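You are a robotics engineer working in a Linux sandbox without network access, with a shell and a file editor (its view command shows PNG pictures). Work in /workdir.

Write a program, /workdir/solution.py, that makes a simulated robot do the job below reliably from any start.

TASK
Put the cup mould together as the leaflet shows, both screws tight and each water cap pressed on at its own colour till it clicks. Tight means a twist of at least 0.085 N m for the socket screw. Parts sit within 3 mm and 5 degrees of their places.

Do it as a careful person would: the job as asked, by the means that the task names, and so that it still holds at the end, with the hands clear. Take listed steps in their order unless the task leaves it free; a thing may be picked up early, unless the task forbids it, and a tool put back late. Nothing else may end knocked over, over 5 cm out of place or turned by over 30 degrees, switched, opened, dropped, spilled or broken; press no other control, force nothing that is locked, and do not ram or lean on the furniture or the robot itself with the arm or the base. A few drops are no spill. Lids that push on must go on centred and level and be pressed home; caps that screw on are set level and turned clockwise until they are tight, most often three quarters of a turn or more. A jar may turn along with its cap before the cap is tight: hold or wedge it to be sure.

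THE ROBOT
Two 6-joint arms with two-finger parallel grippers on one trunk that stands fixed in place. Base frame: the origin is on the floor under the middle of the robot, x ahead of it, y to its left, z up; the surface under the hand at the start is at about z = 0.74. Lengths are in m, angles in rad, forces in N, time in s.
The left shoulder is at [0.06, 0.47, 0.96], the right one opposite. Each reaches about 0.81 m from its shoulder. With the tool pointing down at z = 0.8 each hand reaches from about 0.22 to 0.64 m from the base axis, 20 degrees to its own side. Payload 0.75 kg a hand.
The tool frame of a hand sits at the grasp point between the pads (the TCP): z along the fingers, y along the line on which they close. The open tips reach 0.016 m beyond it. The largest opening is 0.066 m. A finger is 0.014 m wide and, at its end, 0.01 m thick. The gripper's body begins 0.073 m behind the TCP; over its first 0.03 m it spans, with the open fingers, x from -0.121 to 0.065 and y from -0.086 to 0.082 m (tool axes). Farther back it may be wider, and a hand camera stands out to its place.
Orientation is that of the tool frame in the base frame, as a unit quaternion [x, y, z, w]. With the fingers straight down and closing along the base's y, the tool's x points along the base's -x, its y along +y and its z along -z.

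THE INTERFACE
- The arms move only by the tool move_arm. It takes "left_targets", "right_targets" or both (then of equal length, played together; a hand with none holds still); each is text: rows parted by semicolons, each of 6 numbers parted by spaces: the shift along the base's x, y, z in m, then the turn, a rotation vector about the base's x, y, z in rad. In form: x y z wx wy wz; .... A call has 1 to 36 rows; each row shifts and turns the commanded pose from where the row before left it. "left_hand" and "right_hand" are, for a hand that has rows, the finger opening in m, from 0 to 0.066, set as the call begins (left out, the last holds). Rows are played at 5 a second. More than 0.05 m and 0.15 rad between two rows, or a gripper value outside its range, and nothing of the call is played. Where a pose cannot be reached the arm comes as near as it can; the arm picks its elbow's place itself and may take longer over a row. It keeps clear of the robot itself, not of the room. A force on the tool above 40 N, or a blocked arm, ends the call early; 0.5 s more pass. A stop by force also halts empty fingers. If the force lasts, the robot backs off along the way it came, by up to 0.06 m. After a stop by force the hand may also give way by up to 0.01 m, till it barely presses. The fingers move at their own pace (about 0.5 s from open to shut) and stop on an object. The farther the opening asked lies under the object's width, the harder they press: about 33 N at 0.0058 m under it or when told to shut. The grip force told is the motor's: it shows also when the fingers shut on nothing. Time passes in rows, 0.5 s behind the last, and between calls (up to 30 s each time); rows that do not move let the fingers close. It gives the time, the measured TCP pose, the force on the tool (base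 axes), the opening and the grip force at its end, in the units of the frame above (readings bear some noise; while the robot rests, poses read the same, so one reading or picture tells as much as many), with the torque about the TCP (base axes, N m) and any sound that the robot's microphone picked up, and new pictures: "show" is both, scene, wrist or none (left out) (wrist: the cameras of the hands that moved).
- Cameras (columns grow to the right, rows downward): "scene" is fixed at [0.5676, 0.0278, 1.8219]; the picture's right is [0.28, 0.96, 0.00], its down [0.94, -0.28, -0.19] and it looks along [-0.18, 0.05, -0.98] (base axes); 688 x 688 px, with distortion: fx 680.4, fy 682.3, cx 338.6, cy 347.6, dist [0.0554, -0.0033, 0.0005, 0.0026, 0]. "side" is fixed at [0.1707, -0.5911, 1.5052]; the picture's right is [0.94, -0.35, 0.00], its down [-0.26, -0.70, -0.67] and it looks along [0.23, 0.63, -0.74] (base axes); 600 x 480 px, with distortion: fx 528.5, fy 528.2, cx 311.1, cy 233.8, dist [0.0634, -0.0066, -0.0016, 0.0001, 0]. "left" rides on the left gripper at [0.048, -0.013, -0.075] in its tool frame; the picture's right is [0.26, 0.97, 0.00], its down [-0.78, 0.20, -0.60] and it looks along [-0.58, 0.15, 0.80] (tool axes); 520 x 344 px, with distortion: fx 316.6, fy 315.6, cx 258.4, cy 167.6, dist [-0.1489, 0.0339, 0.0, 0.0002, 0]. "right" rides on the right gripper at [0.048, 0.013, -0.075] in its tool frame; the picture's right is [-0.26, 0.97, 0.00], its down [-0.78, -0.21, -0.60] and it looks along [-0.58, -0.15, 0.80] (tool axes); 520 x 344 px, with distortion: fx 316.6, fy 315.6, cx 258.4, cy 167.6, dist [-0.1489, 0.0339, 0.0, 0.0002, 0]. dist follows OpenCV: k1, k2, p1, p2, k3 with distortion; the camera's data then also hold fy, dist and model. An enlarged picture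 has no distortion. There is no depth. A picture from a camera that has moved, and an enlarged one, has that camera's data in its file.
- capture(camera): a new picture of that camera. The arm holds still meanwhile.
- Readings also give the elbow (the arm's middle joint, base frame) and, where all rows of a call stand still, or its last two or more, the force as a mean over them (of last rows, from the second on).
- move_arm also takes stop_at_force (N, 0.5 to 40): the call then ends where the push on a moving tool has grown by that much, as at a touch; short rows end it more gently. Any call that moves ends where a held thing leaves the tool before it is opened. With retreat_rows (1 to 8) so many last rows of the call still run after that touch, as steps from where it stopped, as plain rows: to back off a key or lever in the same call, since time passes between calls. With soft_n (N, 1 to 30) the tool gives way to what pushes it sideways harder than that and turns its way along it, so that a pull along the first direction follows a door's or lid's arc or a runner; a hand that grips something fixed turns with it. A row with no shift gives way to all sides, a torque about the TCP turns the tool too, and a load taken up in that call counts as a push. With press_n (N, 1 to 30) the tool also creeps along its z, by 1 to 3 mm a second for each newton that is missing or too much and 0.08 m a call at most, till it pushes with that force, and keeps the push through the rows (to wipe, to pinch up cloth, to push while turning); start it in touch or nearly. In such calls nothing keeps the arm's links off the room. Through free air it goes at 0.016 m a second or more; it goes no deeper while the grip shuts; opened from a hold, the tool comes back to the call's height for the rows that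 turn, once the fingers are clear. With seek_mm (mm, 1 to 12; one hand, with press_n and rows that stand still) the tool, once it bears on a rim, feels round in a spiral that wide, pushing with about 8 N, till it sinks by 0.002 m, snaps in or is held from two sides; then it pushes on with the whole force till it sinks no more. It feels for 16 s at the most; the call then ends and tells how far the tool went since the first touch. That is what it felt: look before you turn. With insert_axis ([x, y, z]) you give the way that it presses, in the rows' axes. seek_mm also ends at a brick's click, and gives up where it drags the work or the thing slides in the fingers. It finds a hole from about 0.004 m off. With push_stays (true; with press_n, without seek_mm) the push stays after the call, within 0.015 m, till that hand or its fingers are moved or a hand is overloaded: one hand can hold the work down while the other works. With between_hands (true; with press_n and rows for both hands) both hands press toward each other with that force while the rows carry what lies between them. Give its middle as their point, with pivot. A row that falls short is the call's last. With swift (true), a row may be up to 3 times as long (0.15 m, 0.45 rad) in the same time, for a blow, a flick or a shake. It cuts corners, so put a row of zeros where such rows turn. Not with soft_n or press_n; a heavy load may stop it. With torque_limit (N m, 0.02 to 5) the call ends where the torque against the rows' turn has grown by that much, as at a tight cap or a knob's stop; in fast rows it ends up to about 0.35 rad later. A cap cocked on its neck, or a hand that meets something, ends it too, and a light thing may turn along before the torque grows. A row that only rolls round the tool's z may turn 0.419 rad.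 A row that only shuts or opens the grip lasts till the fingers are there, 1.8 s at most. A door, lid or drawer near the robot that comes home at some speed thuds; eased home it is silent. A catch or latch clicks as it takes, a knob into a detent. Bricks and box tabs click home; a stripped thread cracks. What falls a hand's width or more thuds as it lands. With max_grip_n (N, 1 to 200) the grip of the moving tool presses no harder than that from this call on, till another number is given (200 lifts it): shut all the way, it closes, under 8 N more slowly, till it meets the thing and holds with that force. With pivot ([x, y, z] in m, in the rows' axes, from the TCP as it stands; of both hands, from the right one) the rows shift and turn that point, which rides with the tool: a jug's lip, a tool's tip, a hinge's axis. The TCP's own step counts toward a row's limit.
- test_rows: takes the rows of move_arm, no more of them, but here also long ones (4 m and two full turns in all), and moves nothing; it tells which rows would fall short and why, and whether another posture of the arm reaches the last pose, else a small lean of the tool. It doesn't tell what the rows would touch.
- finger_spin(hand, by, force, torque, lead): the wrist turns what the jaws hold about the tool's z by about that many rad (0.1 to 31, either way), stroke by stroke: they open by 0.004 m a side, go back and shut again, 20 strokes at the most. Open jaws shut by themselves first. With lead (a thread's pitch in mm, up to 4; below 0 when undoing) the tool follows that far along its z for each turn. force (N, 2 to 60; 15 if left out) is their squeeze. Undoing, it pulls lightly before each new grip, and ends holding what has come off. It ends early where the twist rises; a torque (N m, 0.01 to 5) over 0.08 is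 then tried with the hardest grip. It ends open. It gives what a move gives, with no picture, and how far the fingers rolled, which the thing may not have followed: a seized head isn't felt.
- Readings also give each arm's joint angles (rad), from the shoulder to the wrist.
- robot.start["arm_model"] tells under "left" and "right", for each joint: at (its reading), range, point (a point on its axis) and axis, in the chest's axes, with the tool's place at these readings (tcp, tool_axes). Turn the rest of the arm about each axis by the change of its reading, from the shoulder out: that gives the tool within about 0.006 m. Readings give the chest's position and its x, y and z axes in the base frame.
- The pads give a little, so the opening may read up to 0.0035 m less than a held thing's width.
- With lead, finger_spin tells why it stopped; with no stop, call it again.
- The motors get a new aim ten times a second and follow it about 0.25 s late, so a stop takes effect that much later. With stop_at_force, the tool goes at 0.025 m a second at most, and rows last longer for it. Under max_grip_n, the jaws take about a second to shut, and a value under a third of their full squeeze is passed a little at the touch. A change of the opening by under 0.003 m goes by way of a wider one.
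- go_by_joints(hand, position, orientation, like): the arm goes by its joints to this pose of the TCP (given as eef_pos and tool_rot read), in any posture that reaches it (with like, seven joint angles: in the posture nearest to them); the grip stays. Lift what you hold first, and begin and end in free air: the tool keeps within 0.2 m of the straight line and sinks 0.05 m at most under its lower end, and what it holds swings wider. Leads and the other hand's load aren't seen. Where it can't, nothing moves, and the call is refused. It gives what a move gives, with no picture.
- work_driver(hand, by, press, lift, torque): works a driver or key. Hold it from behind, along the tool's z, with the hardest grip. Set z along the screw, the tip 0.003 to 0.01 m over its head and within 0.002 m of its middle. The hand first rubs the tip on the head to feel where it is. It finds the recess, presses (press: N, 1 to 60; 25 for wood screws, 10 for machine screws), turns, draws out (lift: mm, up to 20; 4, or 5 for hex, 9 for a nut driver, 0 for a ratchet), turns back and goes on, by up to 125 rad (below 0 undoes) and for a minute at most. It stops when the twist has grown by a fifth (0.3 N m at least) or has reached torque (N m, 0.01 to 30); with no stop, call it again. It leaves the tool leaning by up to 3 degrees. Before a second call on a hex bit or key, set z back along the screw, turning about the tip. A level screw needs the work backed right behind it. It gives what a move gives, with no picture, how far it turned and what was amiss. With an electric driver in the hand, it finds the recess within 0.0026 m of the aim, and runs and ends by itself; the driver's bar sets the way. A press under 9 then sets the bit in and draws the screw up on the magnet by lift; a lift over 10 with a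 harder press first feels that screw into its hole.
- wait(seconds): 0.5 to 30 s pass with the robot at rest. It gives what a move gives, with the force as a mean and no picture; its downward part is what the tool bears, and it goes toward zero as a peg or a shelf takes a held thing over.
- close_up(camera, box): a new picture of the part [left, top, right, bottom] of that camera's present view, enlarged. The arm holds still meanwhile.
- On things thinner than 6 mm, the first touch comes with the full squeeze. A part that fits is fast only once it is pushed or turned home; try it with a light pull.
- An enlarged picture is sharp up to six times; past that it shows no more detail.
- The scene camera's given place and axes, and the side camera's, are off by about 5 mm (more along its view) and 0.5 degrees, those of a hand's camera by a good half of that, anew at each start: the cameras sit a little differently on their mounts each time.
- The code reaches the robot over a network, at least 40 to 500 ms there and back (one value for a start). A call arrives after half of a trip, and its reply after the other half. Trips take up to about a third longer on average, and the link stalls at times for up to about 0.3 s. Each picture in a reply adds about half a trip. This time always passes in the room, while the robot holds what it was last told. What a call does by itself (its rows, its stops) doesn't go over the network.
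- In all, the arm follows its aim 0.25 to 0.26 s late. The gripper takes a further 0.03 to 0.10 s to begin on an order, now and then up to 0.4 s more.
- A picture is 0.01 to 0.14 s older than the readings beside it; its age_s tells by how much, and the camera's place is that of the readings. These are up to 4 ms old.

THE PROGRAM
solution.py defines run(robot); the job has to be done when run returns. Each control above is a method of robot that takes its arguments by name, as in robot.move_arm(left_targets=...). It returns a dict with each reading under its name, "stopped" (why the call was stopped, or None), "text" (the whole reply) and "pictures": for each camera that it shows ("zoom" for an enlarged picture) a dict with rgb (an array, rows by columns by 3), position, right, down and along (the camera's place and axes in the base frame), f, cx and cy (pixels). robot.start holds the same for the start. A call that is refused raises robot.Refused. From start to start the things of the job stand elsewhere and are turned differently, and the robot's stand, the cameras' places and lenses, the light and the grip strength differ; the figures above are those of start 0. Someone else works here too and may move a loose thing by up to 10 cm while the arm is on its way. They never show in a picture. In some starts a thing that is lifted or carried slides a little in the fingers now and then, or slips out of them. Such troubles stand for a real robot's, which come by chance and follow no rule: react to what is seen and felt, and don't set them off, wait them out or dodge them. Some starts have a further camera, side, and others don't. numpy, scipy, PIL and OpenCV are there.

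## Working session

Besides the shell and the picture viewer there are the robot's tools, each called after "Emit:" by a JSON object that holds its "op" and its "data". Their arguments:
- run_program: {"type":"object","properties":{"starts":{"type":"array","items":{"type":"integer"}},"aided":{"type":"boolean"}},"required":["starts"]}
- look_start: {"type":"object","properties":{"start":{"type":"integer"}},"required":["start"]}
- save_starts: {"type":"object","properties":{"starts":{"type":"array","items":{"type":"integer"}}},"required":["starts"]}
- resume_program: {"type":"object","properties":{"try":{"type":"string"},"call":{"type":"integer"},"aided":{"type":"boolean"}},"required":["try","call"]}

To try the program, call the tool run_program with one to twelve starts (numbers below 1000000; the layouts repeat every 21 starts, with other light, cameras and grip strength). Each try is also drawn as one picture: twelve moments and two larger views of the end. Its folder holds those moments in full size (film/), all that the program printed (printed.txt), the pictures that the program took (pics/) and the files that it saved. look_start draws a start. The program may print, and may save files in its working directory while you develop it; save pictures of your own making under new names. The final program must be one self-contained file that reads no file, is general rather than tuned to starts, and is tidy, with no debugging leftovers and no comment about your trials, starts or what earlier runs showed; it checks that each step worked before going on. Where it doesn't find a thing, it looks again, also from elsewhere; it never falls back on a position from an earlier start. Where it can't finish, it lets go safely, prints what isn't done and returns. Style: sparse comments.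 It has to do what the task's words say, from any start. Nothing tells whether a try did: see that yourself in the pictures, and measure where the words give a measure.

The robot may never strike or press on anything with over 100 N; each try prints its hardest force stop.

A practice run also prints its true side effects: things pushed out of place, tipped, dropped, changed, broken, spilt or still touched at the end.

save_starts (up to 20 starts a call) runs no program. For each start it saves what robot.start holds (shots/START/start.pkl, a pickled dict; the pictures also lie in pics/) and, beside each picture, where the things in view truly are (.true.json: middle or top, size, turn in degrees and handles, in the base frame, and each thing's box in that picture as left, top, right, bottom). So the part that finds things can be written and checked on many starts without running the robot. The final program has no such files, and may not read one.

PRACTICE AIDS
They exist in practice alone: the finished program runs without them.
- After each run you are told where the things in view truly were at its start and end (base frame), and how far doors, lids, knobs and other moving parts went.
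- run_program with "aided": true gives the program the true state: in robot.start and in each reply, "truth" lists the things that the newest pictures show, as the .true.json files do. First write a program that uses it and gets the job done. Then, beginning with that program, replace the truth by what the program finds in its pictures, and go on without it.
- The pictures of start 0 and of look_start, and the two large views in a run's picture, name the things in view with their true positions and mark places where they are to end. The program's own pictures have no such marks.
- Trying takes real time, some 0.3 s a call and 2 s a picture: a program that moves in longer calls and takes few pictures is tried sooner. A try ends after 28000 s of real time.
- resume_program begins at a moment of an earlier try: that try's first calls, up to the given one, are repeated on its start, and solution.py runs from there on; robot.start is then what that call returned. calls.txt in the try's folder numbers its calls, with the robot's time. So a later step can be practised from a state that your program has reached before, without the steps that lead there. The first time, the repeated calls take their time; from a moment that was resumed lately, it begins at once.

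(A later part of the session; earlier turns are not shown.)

```bash
cd /workdir; cat src/job.py
```

```text
COARSE = np.array([0.002, 0.002, 0.001, 0.03, 0.03, 0.03])
SNUG = np.array([0.001, 0.001, 0.0008, 0.02, 0.02, 0.03])
FINE = np.array([0.0005, 0.0005, 0.0015, 0.012, 0.012, 0.05])
PARKING = (0.92, 1.5, -1.4)
THREAD_TURNS, PITCH = 4, 0.001


class Job:
    def __init__(self, robot):
        self.robot = robot
        self.world = World(robot)
        self.arms = [Arm(robot, side) for side in ("left", "right")]
        self.out = list(self.arms)
        self.planner = self.move = self.key_plans = None
        self.seated, self.tight = [], []

    def other(self, arm):
        return self.arms[1 - self.arms.index(arm)]

    def clearance(self, arm, poses):
        P = hand_points(arm.side, OPEN, 20)
        if arm.load:
            P = np.vstack([P, *(apply(arm.grip, s.skin[::4]) for s in arm.load.solids)])
        P, other = apply_each(np.array(poses), P), self.other(arm)
        beside = cKDTree(apply(other.tool(), hand_points(other.side, OPEN, 20))).query(P)[0].min() - 0.015
        return min(gap(P, self.world.bodies(arm.load)).min(), beside)

    def route(self, arm, T):
        """A way up to travelling height and across to T that is within reach and clear of things."""
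        up = arm.way_up(arm.tool())
        a, b = arm.polar(up[-1]), arm.polar(T)
        choices = [[]] + [[np.r_[c[0], r, c[2:]] for c in (a, b)] for r in (0.5, 0.43, 0.36)]
        choices += [[np.r_[c[0], 0.4, c[2:4], 0] for c in (a, b)]]
        least = min(0.012, self.clearance(arm, [up[-1], T]) - 0.002)
        for via in choices:
            across = np.array(arm.sweep(a, *via, b))
            if arm.reaches(across[:-1]).all() and self.clearance(arm, across) > least:
                return up[1:] + list(across[:-1]) + [T]
        raise Trouble(f"no way for the {arm.side} arm")

    def travel(self, arm, way, opening=None):
        """Goes to the upper end of the way, and down it."""
        other = self.other(arm)
        if other in self.out and not other.load:
            self.park(other)
        self.out = [arm] + [other] * (other in self.out)
        arm.go(self.route(arm, way[-1]) + way[-2::-1], opening)

    def park(self, arm, bearing=PARKING[0]):
        arm.go(self.route(arm, arm.folded(bearing)))
        self.out = [a for a in self.out if a is not arm] + [arm] * (bearing < 0)

    def clear_view(self):
        """Parks each arm where it hides least of the table from the scene camera."""
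        eye = np.array(self.robot.start["pictures"]["scene"]["position"])
        for arm in sorted(self.arms, key=lambda a: a not in self.out):
            bearing = min(PARKING, key=lambda b: arm.shadow(arm.folded(b), eye) + 0.02 * PARKING.index(b))
            if arm in self.out or bearing != PARKING[0]:
                self.park(arm, bearing)

    def lookout(self, arm, point, turn, lean):
        """A pose at travelling height from which the hand's camera looks at the point, or as near as it gets."""
        bearing = np.arctan2(*(point - SHOULDER[arm.side])[1::-1])
        R = tool_rot(bearing + turn, lean)
        eye, along = R @ arm.mount[:3, 3], R @ rot((0, 0.1, 0)) @ arm.mount[:3, 2]
        return arm.ascent(pose(R, point - eye - along * (point[2] - TRAVEL - eye[2]) / along[2]), 0)[0]

    def calibrate(self, arm):
        world, views = self.world, []
        centre = world.one("base").middle
        own = min((t.middle for t in world.things if t.loose), key=lambda p: abs(p[1] - 0.8 * SHOULDER[arm.side][1]))
        for point, turn, lean in ((own, 0, 0), (centre, 0, 0.05), (centre, 0.7, 0.15), (centre, -0.7, 0.15), (centre, 0, 0.4)):
            T = self.lookout(arm, point, turn, lean)
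            if arm.reaches(T):
                self.travel(arm, [T], OPEN)
                views.append(arm.view())
        arm.calibrate_mount(views)
        bodies = world.bodies(world.one("leaflet"))
        shares = [arm.locate(view, bodies, doubt=0.0003) for view in views[1:] + views[:1]]
        if sum(share > 0.55 for share in shares) < 2:
            raise Trouble(f"the {arm.side} hand's camera does not find the mould")
        for view in views:
            view.T = arm.tool(view.q) @ arm.mount
            world.look_with_hand(view, arm.own_fingers(view.q))

    def look_round(self, point, turn=0.0):
        """Looks at what stands round the point with a hand's camera."""
        options = []
        for arm, lean in product(self.arms, (0.3, 0.5, 0.7, 0.9)):
            T = self.lookout(arm, point, turn, lean)
            if arm.reaches(T) and self.clearance(arm, [T]) > 0.02:
                x, y, z = apply(inv(T @ arm.mount), point)
                options.append((np.hypot(x / z, y / z + 0.1) + 0.2 * lean + 0.2 * (arm not in self.out), arm, T))
        if options:
            _, arm, T = min(options, key=first)
            self.travel(arm, [T], OPEN)
            view = arm.view()
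            arm.locate(view, self.world.bodies(self.world.one("leaflet")), doubt=0.001)
            self.world.look_with_hand(view, arm.own_fingers())

    def search(self, last=None):
        """Looks for the missing parts: where one was last, then from the scene camera, then all over the table."""
        if last is not None:
            for turn in (0, 0.8, -0.8):
                if self.world.missing():
                    self.look_round(np.r_[last[:2], TABLE], turn)
            if self.world.missing():
                self.clear_view()
                self.world.look_again("scene")
        for k, y in enumerate(np.arange(-0.45, 0.5, 0.18)):
            for x in (0.33, 0.5, 0.65)[::(-1) ** k]:
                if self.world.missing():
                    self.look_round(np.array([x, y, TABLE]))

    def look_at(self, arm, thing, reach=9):
        """Sets a standing part's place right from the hand's picture."""
        world, view = self.world, arm.view()
        others = world.bodies(thing, world.one("leaflet"))
        arm.locate(view, [*others, thing.body], doubt=0.001)
        others += [arm.own_fingers(), self.other(arm).own_fingers()]
        T = slide(view, thing.solids, thing.T, others, reach, 0.004 if self.other(arm).load is thing else 1e-6)
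        score = match(view, thing.solids, T, others)[0]
        log("   seen", thing.kind, round(score, 2), ((T - thing.T)[:3, 3] * 1e3).round(1))  #D
        if score < 0.36:
            world.not_there.append(Thing(thing.kind, thing.T))
            raise Trouble(f"the {thing.kind} is not where it was")
        thing.T = T

    def take(self, thing, plan):
        arm, kind, hold, stance = plan.arm, thing.kind, plan.hold, plan.take
        turn, giver = stance.turn, self.other(arm)

        def part():
            return thing.T @ turn

        self.travel(arm, arm.way_up(backed(part() @ hold.tool, LOOK_BACK), 0, stance.back - LOOK_BACK), stance.opening)
        arm.opening, arm.retreat = stance.opening, (0, stance.back - LOOK_BACK)
        self.look_at(arm, thing)
        arm.line(backed(part() @ hold.tool, 0.02), 0.012)
        arm.retreat = (0, stance.back - 0.02)
        self.look_at(arm, thing, 6)
        tool = part() @ hold.tool
        arm.retreat = (0, stance.back)
        arm.line(backed(tool, 0.003), 0.005)
        n = arm.settle(tool, apply(tool, PINCH), COARSE if hold.width > 0.015 and stance.cost < 5 else SNUG)
        log("   at grasp", n, (small_motion(arm.tool() @ inv(tool), apply(tool, PINCH)) * 1e3).round(1))  #D
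        arm.relax(0)
        log("   gripped", arm.width, arm.read("gripper_force"), (small_motion(arm.tool() @ inv(tool), apply(tool, PINCH)) * 1e3).round(1))  #D
        if not -0.0045 < arm.width - hold.width < 0.002:
            raise Trouble(f"the fingers missed the {kind}")
        grip = pose(inv(hold.tool)[:3, :3], (inv(arm.tool()) @ part())[:3, 3] * (1, 0, 1))
        arm.load, arm.hold, arm.grip, arm.retreat, arm.shown = thing, hold, grip, stance.way, 1.0
        arm.first_grip = grip  #D
        if giver.load is thing:
            self.let_go(giver, stance, arm.held())
            self.withdraw(giver)
        self.withdraw(arm)
        log("   lifted", arm.width, arm.read("contact_force"))  #D
        arm.check_grip(arm.view())

    def withdraw(self, arm):
        """Leaves by the way that was planned, gently at first."""
        way = arm.way_up(arm.tool(), *arm.retreat)
        if len(way) > 1:
            gentle = [T for A, B in zip(way, way[1:3]) for T in straight(A, B, 0.005)]
            arm.go(gentle + way[3:], free=False)
        arm.retreat = (0, 0)

    def sight(self, arm, but=None):
        """Takes a picture at the mould, and from it the places of the hand, its load and the top plate."""
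        view, things = arm.view(), self.world.things
        if arm.load:
            arm.check_grip(view)
        fixed = [t for t in things if t is not but and (t.placed or t.kind in ("base", "rack", "holder"))]
        hiding = [t.body for t in things if t.kind != "leaflet" and t not in fixed]
        arm.locate(view, [t.body for t in fixed], [*hiding, self.other(arm).own_fingers()])
        top = self.world.top()
        if top.loose and top is not but:
            others = [*self.world.bodies(top), arm.own_fingers()]
            D, seen, _ = align(view, [top.body], others, top.T[:3, 3], [4e-4, 4e-4, 1e-6, 1e-6, 1e-6, 0.002], (3, 2, 2))
            if seen > 0.6:
                top.T = D @ top.T
            log("   top", round(seen, 2), ((top.T - self.world.one("base").T)[:2, 3] * 1e3).round(2))  #D
        return view

    def off(self, arm, goal):  #D
        x = small_motion(inv(goal) @ arm.held(), np.zeros(3))  #D
        return np.r_[x[:3] * 1e3, np.degrees(x[3:])].round(2)  #D

    def let_go(self, arm, stance, T):
        arm.load.T, arm.load, arm.retreat = T, None, (0, stance.back)
        arm.relax()
        arm.set_fingers(stance.opening)
        arm.line(backed(arm.tool(), 0.04), 0.008, free=False)
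        arm.retreat = (0, stance.back - 0.04)

    def stand(self, arm, stance, spot):
        """Sets the part down on the table."""
        thing, T = arm.load, spot @ stance.turn

        def height():
            return (arm.held() - T)[2, 3]

        def look():
            view = arm.view()
            arm.check_grip(view)
            arm.locate(view, self.world.bodies(thing, self.world.one("leaflet")), [thing.body], doubt=0.001)

        self.travel(arm, arm.way_up(raised(T, 0.016) @ inv(arm.grip)))
        look()
        for _ in range(4):
            arm.settle(raised(T, 0.004) @ inv(arm.grip), T[:3, 3], np.array([0.003, 0.003, 0.0015, 0.012, 0.012, 0.05]))
            T[:2, 3] = arm.held()[:2, 3]
            for _ in range(4):
                if height() > 0.0004:
                    arm.line(raised(arm.tool(), -0.0003 - height()), 0.002, free=False)
                    log("   lowered", self.off(arm, T), arm.read("contact_force"))  #D
            look()
            log("   standing", self.off(arm, T))  #D
            if height() < 0.002 and (thing.fallen or arm.held()[2, 2] > np.cos(0.04)):
                break
        x = small_motion(arm.held() @ inv(T), T[:3, 3]) * (1, 1, 0, 0, 0, 1)
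        self.let_go(arm, stance, motion(x, T[:3, 3]) @ T)
        self.look_at(arm, thing)
        self.withdraw(arm)

    def fit(self, arm, stance, goal):
        """Puts the part into the mould: it is rubbed round the rim till it sinks, and then pressed home."""
        thing, base = arm.load, self.world.one("base")
        step, plate, cap = STEPS[STAGE[thing.kind]], thing.kind in PLATES, "cap" in thing.kind
        rim = (step.rim - step.foot) * MM
        host = base if plate or cap else self.world.top()
        half_turns = round((yaw_of(host.T) - yaw_of(base.T)) / np.pi)
        level = upright(yaw_of(base.T) + np.pi * half_turns, [*base.T[:2, 3], host.T[2, 3]])
        seat = inv(level) @ goal @ stance.turn
        slack = FINE * (1, 1, 1, 1, 1, 0.12) * 1.5 if plate else FINE
        clicks = arm.clicks

        def at(height):
            return raised(host.T @ seat, height) @ inv(arm.grip)

        def off():
            return (arm.held() - host.T @ seat)[:3, 3]

        def height():
            return off()[2] + 0.05 * plate * abs(arm.held()[2, 0])

        def rub_in():
            anew = True
            for attempt in range(12):
                if anew:
                    arm.line(at(rim + 0.006), 0.005, free=attempt == 0)
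                    self.sight(arm)
                    log("   hover", self.off(arm, host.T @ seat))  #D
                    arm.settle(at(rim + 0.004), goal[:3, 3] + rim * UP, slack, 4)
                    log("   ready", self.off(arm, host.T @ seat))  #D
                    arm.line(at(rim - 0.0005), 0.002, free=False)
                    log("   touch", self.off(arm, host.T @ seat), arm.read("contact_force"))  #D
                arm.rub(arm.held()[:3, 3], 6 + attempt % 3, 0.001 + 0.0004 * min(attempt, 6), -off() * (1, 1, 0))
                log("   rubbed", self.off(arm, host.T @ seat), arm.read("contact_force"))  #D
                self.sight(arm)
                log("   now at", self.off(arm, host.T @ seat))  #D
                if height() < rim - 0.004 and np.hypot(*off()[:2]) < 0.007:
                    log("NOTE slow fit", thing.kind, attempt) if attempt > 2 else 0  #D
                    return
                anew = attempt % 3 == 2 or arm.held()[2, 2] < np.cos(0.035)
            raise Trouble(f"the {thing.kind} does not go in")

        def lower():
            before = np.inf
            while 0.001 < off()[2] < before - 0.003:
                before = off()[2]
                arm.line(at(max(before - 0.011, 0)), 0.003, free=False)
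                log("   down", self.off(arm, host.T @ seat), arm.read("contact_force"))  #D

        def press_home():
            for push in (6, 10, 14, 18, 22, 26) if cap else (6, 9, 12):
                lower()
                arm.rub(arm.held()[:3, 3], push, 0.00017 * min(push - 6, 6), -off() * (1, 1, 0) * (push > 6))
                log("   pressed", push, self.off(arm, host.T @ seat), arm.read("contact_force"))  #D
                self.sight(arm)
                log("   sits", self.off(arm, host.T @ seat))  #D
                if arm.clicks > clicks if cap else height() < 0.0015 + 0.0001 * (push - 6):
                    return True
            return False

        self.travel(arm, arm.way_up(at(max(stance.way[0], rim + 0.014))))
        self.sight(arm)
        arm.retreat = (stance.way[0], 0)
        if thing.kind == "screw":
            arm.line(at(rim + 0.005), 0.005)
            mouth = raised(host.T @ seat, rim)
            self.peck(arm, mouth, host, self.posts(arm, mouth[:3, 3], [at(0), at(0.04)]), 0.005)
            lower()
            self.park(self.other(arm))
            home = False
        else:
            rub_in()
            home = press_home()
        self.let_go(arm, stance, host.T @ seat)
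        self.confirm(arm, thing, max(height_left, 0), home) if False else None
```

```bash
cd /workdir; cat src/arm.py
```

```text
OPEN = 0.066
PINCH = np.array([0.0041, 0, 0.0125])
TRAVEL = TABLE + 0.185
REACH = 0.596
LOWEST = np.array([-3.0, -1.6, 0.48, -3.0, 0.22, -3.0])
HIGHEST = np.array([3.0, 1.21, 3.0, 3.0, 2.15, 3.0])
BAND = np.array([1.8, 12.5, 6.5, 2.2, 2.8, 3.0]) * 1e-3
GIVE = np.array([0, 2.1, 1.9, 14, 7.7, 0]) * 1e-3
JERK = np.array([0.8, 2.0, 2.2, 0.9, 1.7, 1.0]) * 1e-3
TICK = 1.534e-3
LOCAL = np.array([0.0005] * 3 + [0.0012] * 3)
ERRORS = np.r_[0.02, 0.012, 0.012, 0.06, 0.04, 0.04, [0.007] * 3, [0.002] * 3, LOCAL]


class Trouble(Exception):
    """A step did not work."""


class Stop(Trouble):
    """The robot ended a move early."""


def lever(r):
    """Carries a small motion, shift and turn, over to a point r away."""
    return np.block([[np.eye(3), np.cross(np.eye(3), r).T], [np.zeros((3, 3)), np.eye(3)]])


def small_motion(D, point):
    return np.r_[apply(D, point) - point, rotvec(D[:3, :3])]


def raised(T, height):
    return pose(p=height * UP) @ T


def backed(T, distance):
    return T @ pose(p=-distance * UP)


def spaced(length):
    return np.linspace(0, length, 1 + int(np.ceil(length / 0.015)))


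def straight(A, B, step):
    x = small_motion(B @ inv(A), A[:3, 3])
    n = 1 + int(max(np.linalg.norm(x[:3]) / step, np.linalg.norm(x[3:]) / 0.11))
    return [motion(x * k / n, A[:3, 3]) @ A for k in range(1, n + 1)]


class Arm:
    """One arm. It learns its joints' friction from the readings, and where the hand truly is from pictures."""

    def __init__(self, robot, side):
        self.robot, self.side, self.reading = robot, side, robot.start
        self.load = self.hold = self.grip = self.shown = None
        self.push, self.opening, self.retreat, self.clicks = 0.0, OPEN, (0, 0), 0
        self.aim = fk(side, self.q + 0.7 * self.sag(self.q))
        self.band = BAND.copy()
        self.friction_cov = np.array([np.diag([0.004, b / 5]) ** 2 for b in BAND])
        self.errors, self.cov = np.zeros(18), np.diag(ERRORS ** 2)
        told = pose(Rotation.from_quat(self.read("tool_rot")).as_matrix(), self.read("eef_pos"))
        self.mount = inv(told) @ View(robot.start["pictures"][side]).T

    def read(self, name):
        return self.reading[f"{self.side}_{name}"]

    @property
    def q(self):
        return np.delete(self.read("joint angles"), 2) * JOINT_SIGN[self.side]

    @property
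    def width(self):
        return self.read("gripper_width")

    def holds(self, kind):
        return self.load is not None and self.load.kind == kind

    def sag(self, q):
        """How far each joint's aim must lead to bear the weight of the arm and its load, and to push down."""
        T, points, axes = chain(self.side, q)
        load = (MASS.get(self.load.kind, 0) if self.load else 0) - self.push / 9.81
        masses = ((0.8, points[1:3].mean(0), 1), (0.7, points[2:4].mean(0), 2), (1.2, apply(T, -0.12 * UP), 5),
                  (load, apply(T, PINCH), 5))
        return GIVE * sum(9.81 * m * (np.cross(at - points, UP) * axes).sum(1) * (np.arange(6) <= last)
                          for m, at, last in masses)

    def tool(self, q=None):
        e = self.errors
        T = motion(e[6:12], SHOULDER[self.side]) @ fk(self.side, (self.q if q is None else q) + e[:6])
        return motion(e[12:], T[:3, 3]) @ T

    def held(self):
        return self.tool() @ self.grip

    def nominal(self, T):
        T = T.copy()
        T[..., :3, 3] -= self.errors[12:15]
        T[..., :3, :3] = rot(-self.errors[15:]) @ T[..., :3, :3]
        return inv(motion(self.errors[6:12], SHOULDER[self.side])) @ T

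    def joints(self, T):
        return ik(self.side, self.nominal(T)) - self.errors[:6]

    def reaches(self, T):
        q = self.joints(T)
        near = np.linalg.norm([wrist(self.side, T)[..., :2], T[..., :2, 3] - SHOULDER[self.side][:2]], axis=-1).min(0) < 0.2
        near |= (T[..., 0, 3] < 0.24) & (T[..., 2, 3] < 0.9)
        return ((q > LOWEST) & (q < HIGHEST)).all(-1) & (q[..., 2] + self.errors[2] > LOWEST[2]) & ~near

    def slopes(self, q, point):
        """How the hand moves at the point with each of the hidden errors."""
        to_point = lever(point - fk(self.side, q)[:3, 3])
        return np.hstack([to_point @ jacobian(self.side, q), lever(point - SHOULDER[self.side]), to_point])

    def learn(self, q, point, x, C):
        """Takes in that the hand was seen x, with covariance C, away from where it was thought to be."""
        H = self.slopes(q, point)
        gain = self.cov @ H.T @ np.linalg.inv(H @ self.cov @ H.T + C)
        self.errors = self.errors + gain @ x
        self.cov = self.cov - gain @ H @ self.cov

    def forget(self, before, after):
        keep = np.r_[np.ones(12), np.full(6, np.exp(-np.linalg.norm(after - before) / 0.5))]
        self.errors, self.cov = self.errors * keep, self.cov * np.outer(keep, keep)
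        J = jacobian(self.side, after) * (after != before) * 0.3 * TICK
        self.cov[12:, 12:] += np.diag((1 - keep[12:] ** 2) * LOCAL ** 2) + J @ J.T

    def call(self, control, **arguments):
        before = self.q
        self.reading = control(**arguments)
        self.clicks += bool(re.search("heard.*(click|snap)", self.reading["text"]))
        self.forget(before, self.q)

    def lose_aim(self):
        """A stop sets the aim to the measured pose, from which the arm sinks as far as friction lets it."""
        self.push = 0.0
        sag = self.sag(self.q)
        self.aim = fk(self.side, self.q + sag - np.clip(sag, -self.band, self.band))
        self.friction_cov[:, 0, 0] = (2 * BAND + 0.005) ** 2

    def play(self, aims, opening=None, **options):
        rows = []
        for T in aims:
            x = small_motion(T @ inv(self.aim), self.aim[:3, 3])
            n = 1 + int(max(np.linalg.norm(x[:3]) / 0.049, np.linalg.norm(x[3:]) / 0.148))
            rows += [" ".join(f"{v:.7f}" for v in x / n)] * n
            self.aim = T
        if opening is not None:
            options[f"{self.side}_hand"] = float(np.clip(opening, 0, OPEN))
        for i in range(0, len(rows), 36):
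            self.call(self.robot.move_arm, **{f"{self.side}_targets": ";".join(rows[i:i + 36])}, **options)
            if self.reading["stopped"]:
                self.lose_aim()
                raise Stop(f"the {self.side} arm was stopped: {self.reading['stopped']}")

    def follow(self, path, opening=None, free=True, push=0.0, **options):
        """Goes through these joint angles, each joint's aim leading by what its friction takes, and eases to rest."""
        start = last = self.q
        aims = [ik(self.side, self.aim)]
        command, way = aims[0] - self.sag(start), np.zeros(6)
        self.push = push
        for q in path:
            moves = np.abs(q - last) > 0.3 * TICK
            way = np.where(moves, np.sign(q - last), way)
            last = np.where(moves, q, last)
            command = np.where(moves, q + way * self.band, command)
            aims.append(command + self.sag(last))
        while np.abs(aims[-1] - aims[-2]).max() > 0.004:
            aims.insert(-1, (aims[-1] + aims[-2]) / 2)
        self.play([fk(self.side, q) for q in aims[1:] + aims[-1:]], opening, **options)
        LOG.append((self.side, free, start, last, way, command, self.q, self.band.copy(), len(path)))  #D
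        if free and not push:
            self.learn_friction(command - self.q - way * self.band, way, np.linalg.norm(last - start))

    def learn_friction(self, misses, way, distance):
        command = ik(self.side, self.aim)
        for j, P in enumerate(self.friction_cov):
            P += np.diag([0.003, 0.05 * BAND[j]]) ** 2 * (0.01 + min(distance, 1.5))
            if way[j]:
                h = np.array([1, way[j]])
                gain = P @ h / (h @ P @ h + JERK[j] ** 2)
                command[j] -= gain[0] * misses[j]
                self.band[j] = np.clip(self.band[j] + gain[1] * misses[j], 0.5 * BAND[j], 1.7 * BAND[j])
                P -= np.outer(gain, h @ P)
        self.aim = fk(self.side, command)

    def go(self, poses, opening=None, free=True, **options):
        self.follow([self.joints(T) for T in poses], opening, free, **options)

    def line(self, T, step=0.02, opening=None, free=True, **options):
        self.go(straight(self.tool(), T, step), opening, free, **options)

    def rub(self, point, push, radius, shift=np.zeros(3)):
        """Pushes down while the point slides by shift and circles. Shoulder and elbow keep their aims."""
        joints = [0, 3, 4, 5]
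        J = self.slopes(self.q, point)[:, joints] * np.array([1, 1, 0.3, 0.05, 0.05, 0.08])[:, None]
        steps = np.zeros((6, 3))
        steps[joints] = np.linalg.pinv(J)[:, :3]
        sizes = np.r_[0, 0, 0.5, [1] * 9, 0.5, 0] if radius else np.zeros(3)
        places = [shift * min(1, k / 3) + radius * size * rz(k * np.pi / 4)[:, 0] for k, size in enumerate(sizes)]
        self.follow([self.q + steps @ p for p in places], push=push)

    def relax(self, opening=None):
        self.push = 0.0
        self.play([fk(self.side, self.q + self.sag(self.q))] * 2, opening)

    def set_fingers(self, opening, **options):
        self.play([self.aim] * 2, opening, **options)

    def settle(self, T, point, slack, tries=10):
        """Brings the hand to T, within slack at the point, by as few joints as will do: each adds its own scatter."""
        for attempt in range(tries + 1):
            error = small_motion(T @ inv(self.tool()), point) / slack
            if np.linalg.norm(error) < 1 or attempt == tries:
                return attempt
            J = self.slopes(self.q, point)[:, :6] / slack[:, None]
            options = []
            for joints in (list(c) for n in range(1, 7) for c in combinations(range(6), n)):
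                step = np.zeros(6)
                step[joints] = np.linalg.lstsq(J[:, joints], error, rcond=None)[0]
                options.append((((error - J @ step) ** 2).sum() + ((J * JERK)[:, joints] ** 2).sum(), step))
            self.follow([self.q + min(options, key=first)[1]])

    def polar(self, T):
        """The wrist's bearing and distance from the shoulder, the tool's height, its heading off that bearing, its lean."""
        x, y, _ = wrist(self.side, T)
        bearing, heading = np.arctan2(y, x), np.arctan2(-T[0, 1], T[1, 1])
        lean = np.arctan2(T[:3, 2] @ rz(heading)[:, 0], -T[2, 2])
        return np.array([bearing, np.hypot(x, y), T[2, 3], wrap(heading - bearing), lean])

    def from_polar(self, c):
        R = tool_rot(c[0] + c[3], c[4])
        return pose(R, [*(SHOULDER[self.side] + c[1] * rz(c[0])[:, 0] + HAND * R[:, 2])[:2], c[2]])

    def ascent(self, T, height):
        """Poses from T straight up by height, drawn in where that is out of reach."""
        poses = np.array([raised(T, z) for z in spaced(max(height, 0))])
        W = wrist(self.side, self.nominal(poses))
        out, most = np.hypot(W[:, 0], W[:, 1]), np.clip(np.linalg.norm(W[0]), REACH, REACH + 0.002)
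        poses[:, :2, 3] -= W[:, :2] * np.maximum(1 - np.sqrt(most ** 2 - W[:, 2] ** 2) / out, 0)[:, None]
        return list(poses)

    def way_up(self, T, lift=0.0, back=0.0):
        """Poses from T up by lift, back along the fingers, and on up to travelling height."""
        way = self.ascent(T, lift)
        way += [backed(way[-1], d) for d in spaced(back)[1:]]
        return way + self.ascent(way[-1], TRAVEL + 0.035 * self.holds("key") - way[-1][2, 3])[1:]

    def sweep(self, *stations):
        poses = []
        for a, b in zip(stations, stations[1:]):
            d = np.abs(b - a)
            n = 1 + int(max(np.hypot(0.7 * d[0], np.hypot(d[1], d[2])) / 0.04, (d[0] + d[3] + d[4]) / 0.13))
            poses += [self.from_polar(a + (b - a) * k / n) for k in range(1, n + 1)]
        return poses

    def folded(self, bearing):
        """A resting pose near the shoulder; the bearing counts outward."""
        bearing *= np.sign(SHOULDER[self.side][1])
        return pose(tool_rot(bearing), SHOULDER[self.side] + rz(bearing) @ (0.26, 0, 0.02))

    def shadow(self, T, eye):
        """The share of the table that the arm, with its hand at T, hides from the eye."""
        joints = chain(self.side, ik(self.side, T))[1]
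        P = np.vstack([np.linspace(a, b, 8) for a, b in zip(joints[1:4], [*joints[2:4], T[:3, 3]])])
        rays = grid((X, 0.24, 0.02), (Y, 0.5, 0.02)) + (0.48, 0, TABLE) - eye
        misses = np.linalg.norm(np.cross(rays[:, None], P - eye), axis=2).min(1) / np.linalg.norm(rays, axis=1)
        return np.mean(misses < 0.07)

    def view(self):
        view = View(self.robot.capture(camera=self.side)["pictures"][self.side])
        view.q, view.told = self.q, view.T
        view.T = self.tool() @ self.mount
        snapshot(self)  #D
        return view

    def enlarge(self, view, point, width):
        """An enlarged picture, about that wide at the point, of the view just taken."""
        extent = np.array([view.w, view.h]) * np.clip(width / pixel_size(view, point) / view.w, 1 / 6, 1)
        corner = np.clip(view.project(point) - extent / 2, 0, (view.w, view.h) - extent)
        box = [int(b) for b in (*corner, *(corner + extent))]
        near = View(self.robot.close_up(camera=self.side, box=box)["pictures"]["zoom"])
        near.T = view.T @ inv(view.told) @ near.T
        return near

    def own_fingers(self, q=None):
        return fingers(self.width, 1.0), self.tool(q)

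    def calibrate_mount(self, views):
        """Finds where the camera truly sits on the hand from the open fingers in its pictures."""
        shape, here = fingers(self.width), np.eye(4)
        shifts, found = grid(*[(e, 0.011, 0.001) for e in np.eye(3)]), []
        for view in views:
            view.T = self.mount
        E = outline(views[0], shape, here)
        start = shifts[sum(shift_scores(view, E, here, shifts, 3) for view in views).argmax()]
        for view in views:
            D = align(view, [(shape, here)], [], self.mount[:3, 3], [0.003] * 3 + [0.005] * 3, start=np.r_[start, 0, 0, 0])[0]
            found.append(small_motion(D, self.mount[:3, 3]))
        self.mount = inv(motion(np.median(found, 0), self.mount[:3, 3])) @ self.mount

    def lost_load(self):
        return self.width < self.hold.width - 0.0055

    def feel_load(self):
        if self.lost_load():
            raise Trouble(f"the {self.load.kind} has slipped from the fingers")

    def check_grip(self, view):
        """Measures how the part sits in the fingers; if it shows worse than before, it may have slid."""
        self.feel_load()
        thing, tool = self.load, self.tool()
        held, pinch, across = tool @ self.grip, apply(tool, PINCH), tool[:3, 1]
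        up = held[:3, 2]
        ahead = np.cross(across, up)
        shifts = [0.0008 * ahead, 0.0001 * across, 0.0006 * up]
        turns = [0.002 * ahead, 0.015 * across, (1e-6 if thing.round else 0.003) * up]
        spread = np.array([np.r_[s, 0, 0, 0] for s in shifts] + [np.r_[0, 0, 0, t] for t in turns]).T

        def fit(reaches, rise=0.0, tilt=0.0):
            T = motion(np.r_[rise * up, tilt * across], pinch) @ held
            D, share, _ = align(view, [(thing.solids, T)], [self.own_fingers()], pinch, spread, reaches, spacing=2.0)
            return share, D @ T

        share, T = fit((3, 2, 2))
        if share < min(self.shown - 0.06, 0.8) or share < 0.55:
            starts = [(rise, 0) for rise in np.arange(0.006, -0.02, -0.003)] + [(0, tilt) for tilt in (-0.14, -0.07, 0.07, 0.14)]
            other = max((fit((8, 6, 4, 3, 2, 2), *start) for start in starts), key=first)
            log("   wide", round(share, 2), round(other[0], 2), (small_motion(other[1] @ inv(held), pinch) * 1e3).round(1))  #D
            if other[0] > share + 0.06:
                share, T = other
        thing.T, self.grip, self.shown = T, inv(tool) @ T, share
        x = small_motion(inv(self.first_grip) @ self.grip, np.zeros(3))  #D
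        log("   in hand", round(share, 2), (x[:3] * 1e3).round(2), np.degrees(x[3:]).round(2))  #D

    def locate(self, view, bodies, hiding=(), doubt=0.0):
        """Finds the hand from where known things show in its picture; doubt is how well they are known."""
        view.T = self.tool(view.q) @ self.mount
        eye, hiding = view.T[:3, 3], [self.own_fingers(view.q), *hiding]
        E = scene_outline(view, bodies, hiding, 7)
        if len(E) < 40:
            return 0.0
        H = self.slopes(view.q, eye)
        prior = 4 * H @ self.cov @ H.T + np.diag([(doubt + 0.0004) ** 2] * 3 + [0.001 ** 2] * 3)
        shift, turn = (np.sqrt(np.trace(prior[k, k]) / 3) for k in (slice(3), slice(3, 6)))
        reach = min(0.04, 1.5 * (shift + 0.2 * turn))
        start, reaches = np.zeros(6), (8, 6, 4, 3, 2, 2)
        if reach > 0.005:
            right, down, along = view.T[:3, :3].T
            shifts = grid((right, reach, 0.003), (down, reach, 0.003), (along, reach / 2, 0.007))
            fits = []
            for spin in grid((along, min(0.11, 1.5 * turn), 0.035)):
                scores = shift_scores(view, E, motion(np.r_[0, 0, 0, spin], eye), shifts, 6)
                fits.append((scores.max(), np.r_[shifts[scores.argmax()], spin]))
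            start, reaches = max(fits, key=first)[1], (14, 12, 10, *reaches)
            prior += np.diag([0.003 ** 2] * 3 + [0.015 ** 2] * 3)
        D, share, C = align(view, bodies, hiding, eye, np.linalg.cholesky(prior), reaches, start)
        x = small_motion(inv(D), eye)
        log("   locate", len(E), round(share, 2), (small_motion(inv(D), self.tool(view.q)[:3, 3]) * 1e3).round(1), round(reach * 1e3, 1))  #D
        if share > 0.55:
            self.learn(view.q, eye, x, C + np.diag([doubt ** 2 + 1e-9] * 3 + [(2 * doubt) ** 2 + 1e-8] * 3))
            view.T = self.tool(view.q) @ self.mount
        return share
```

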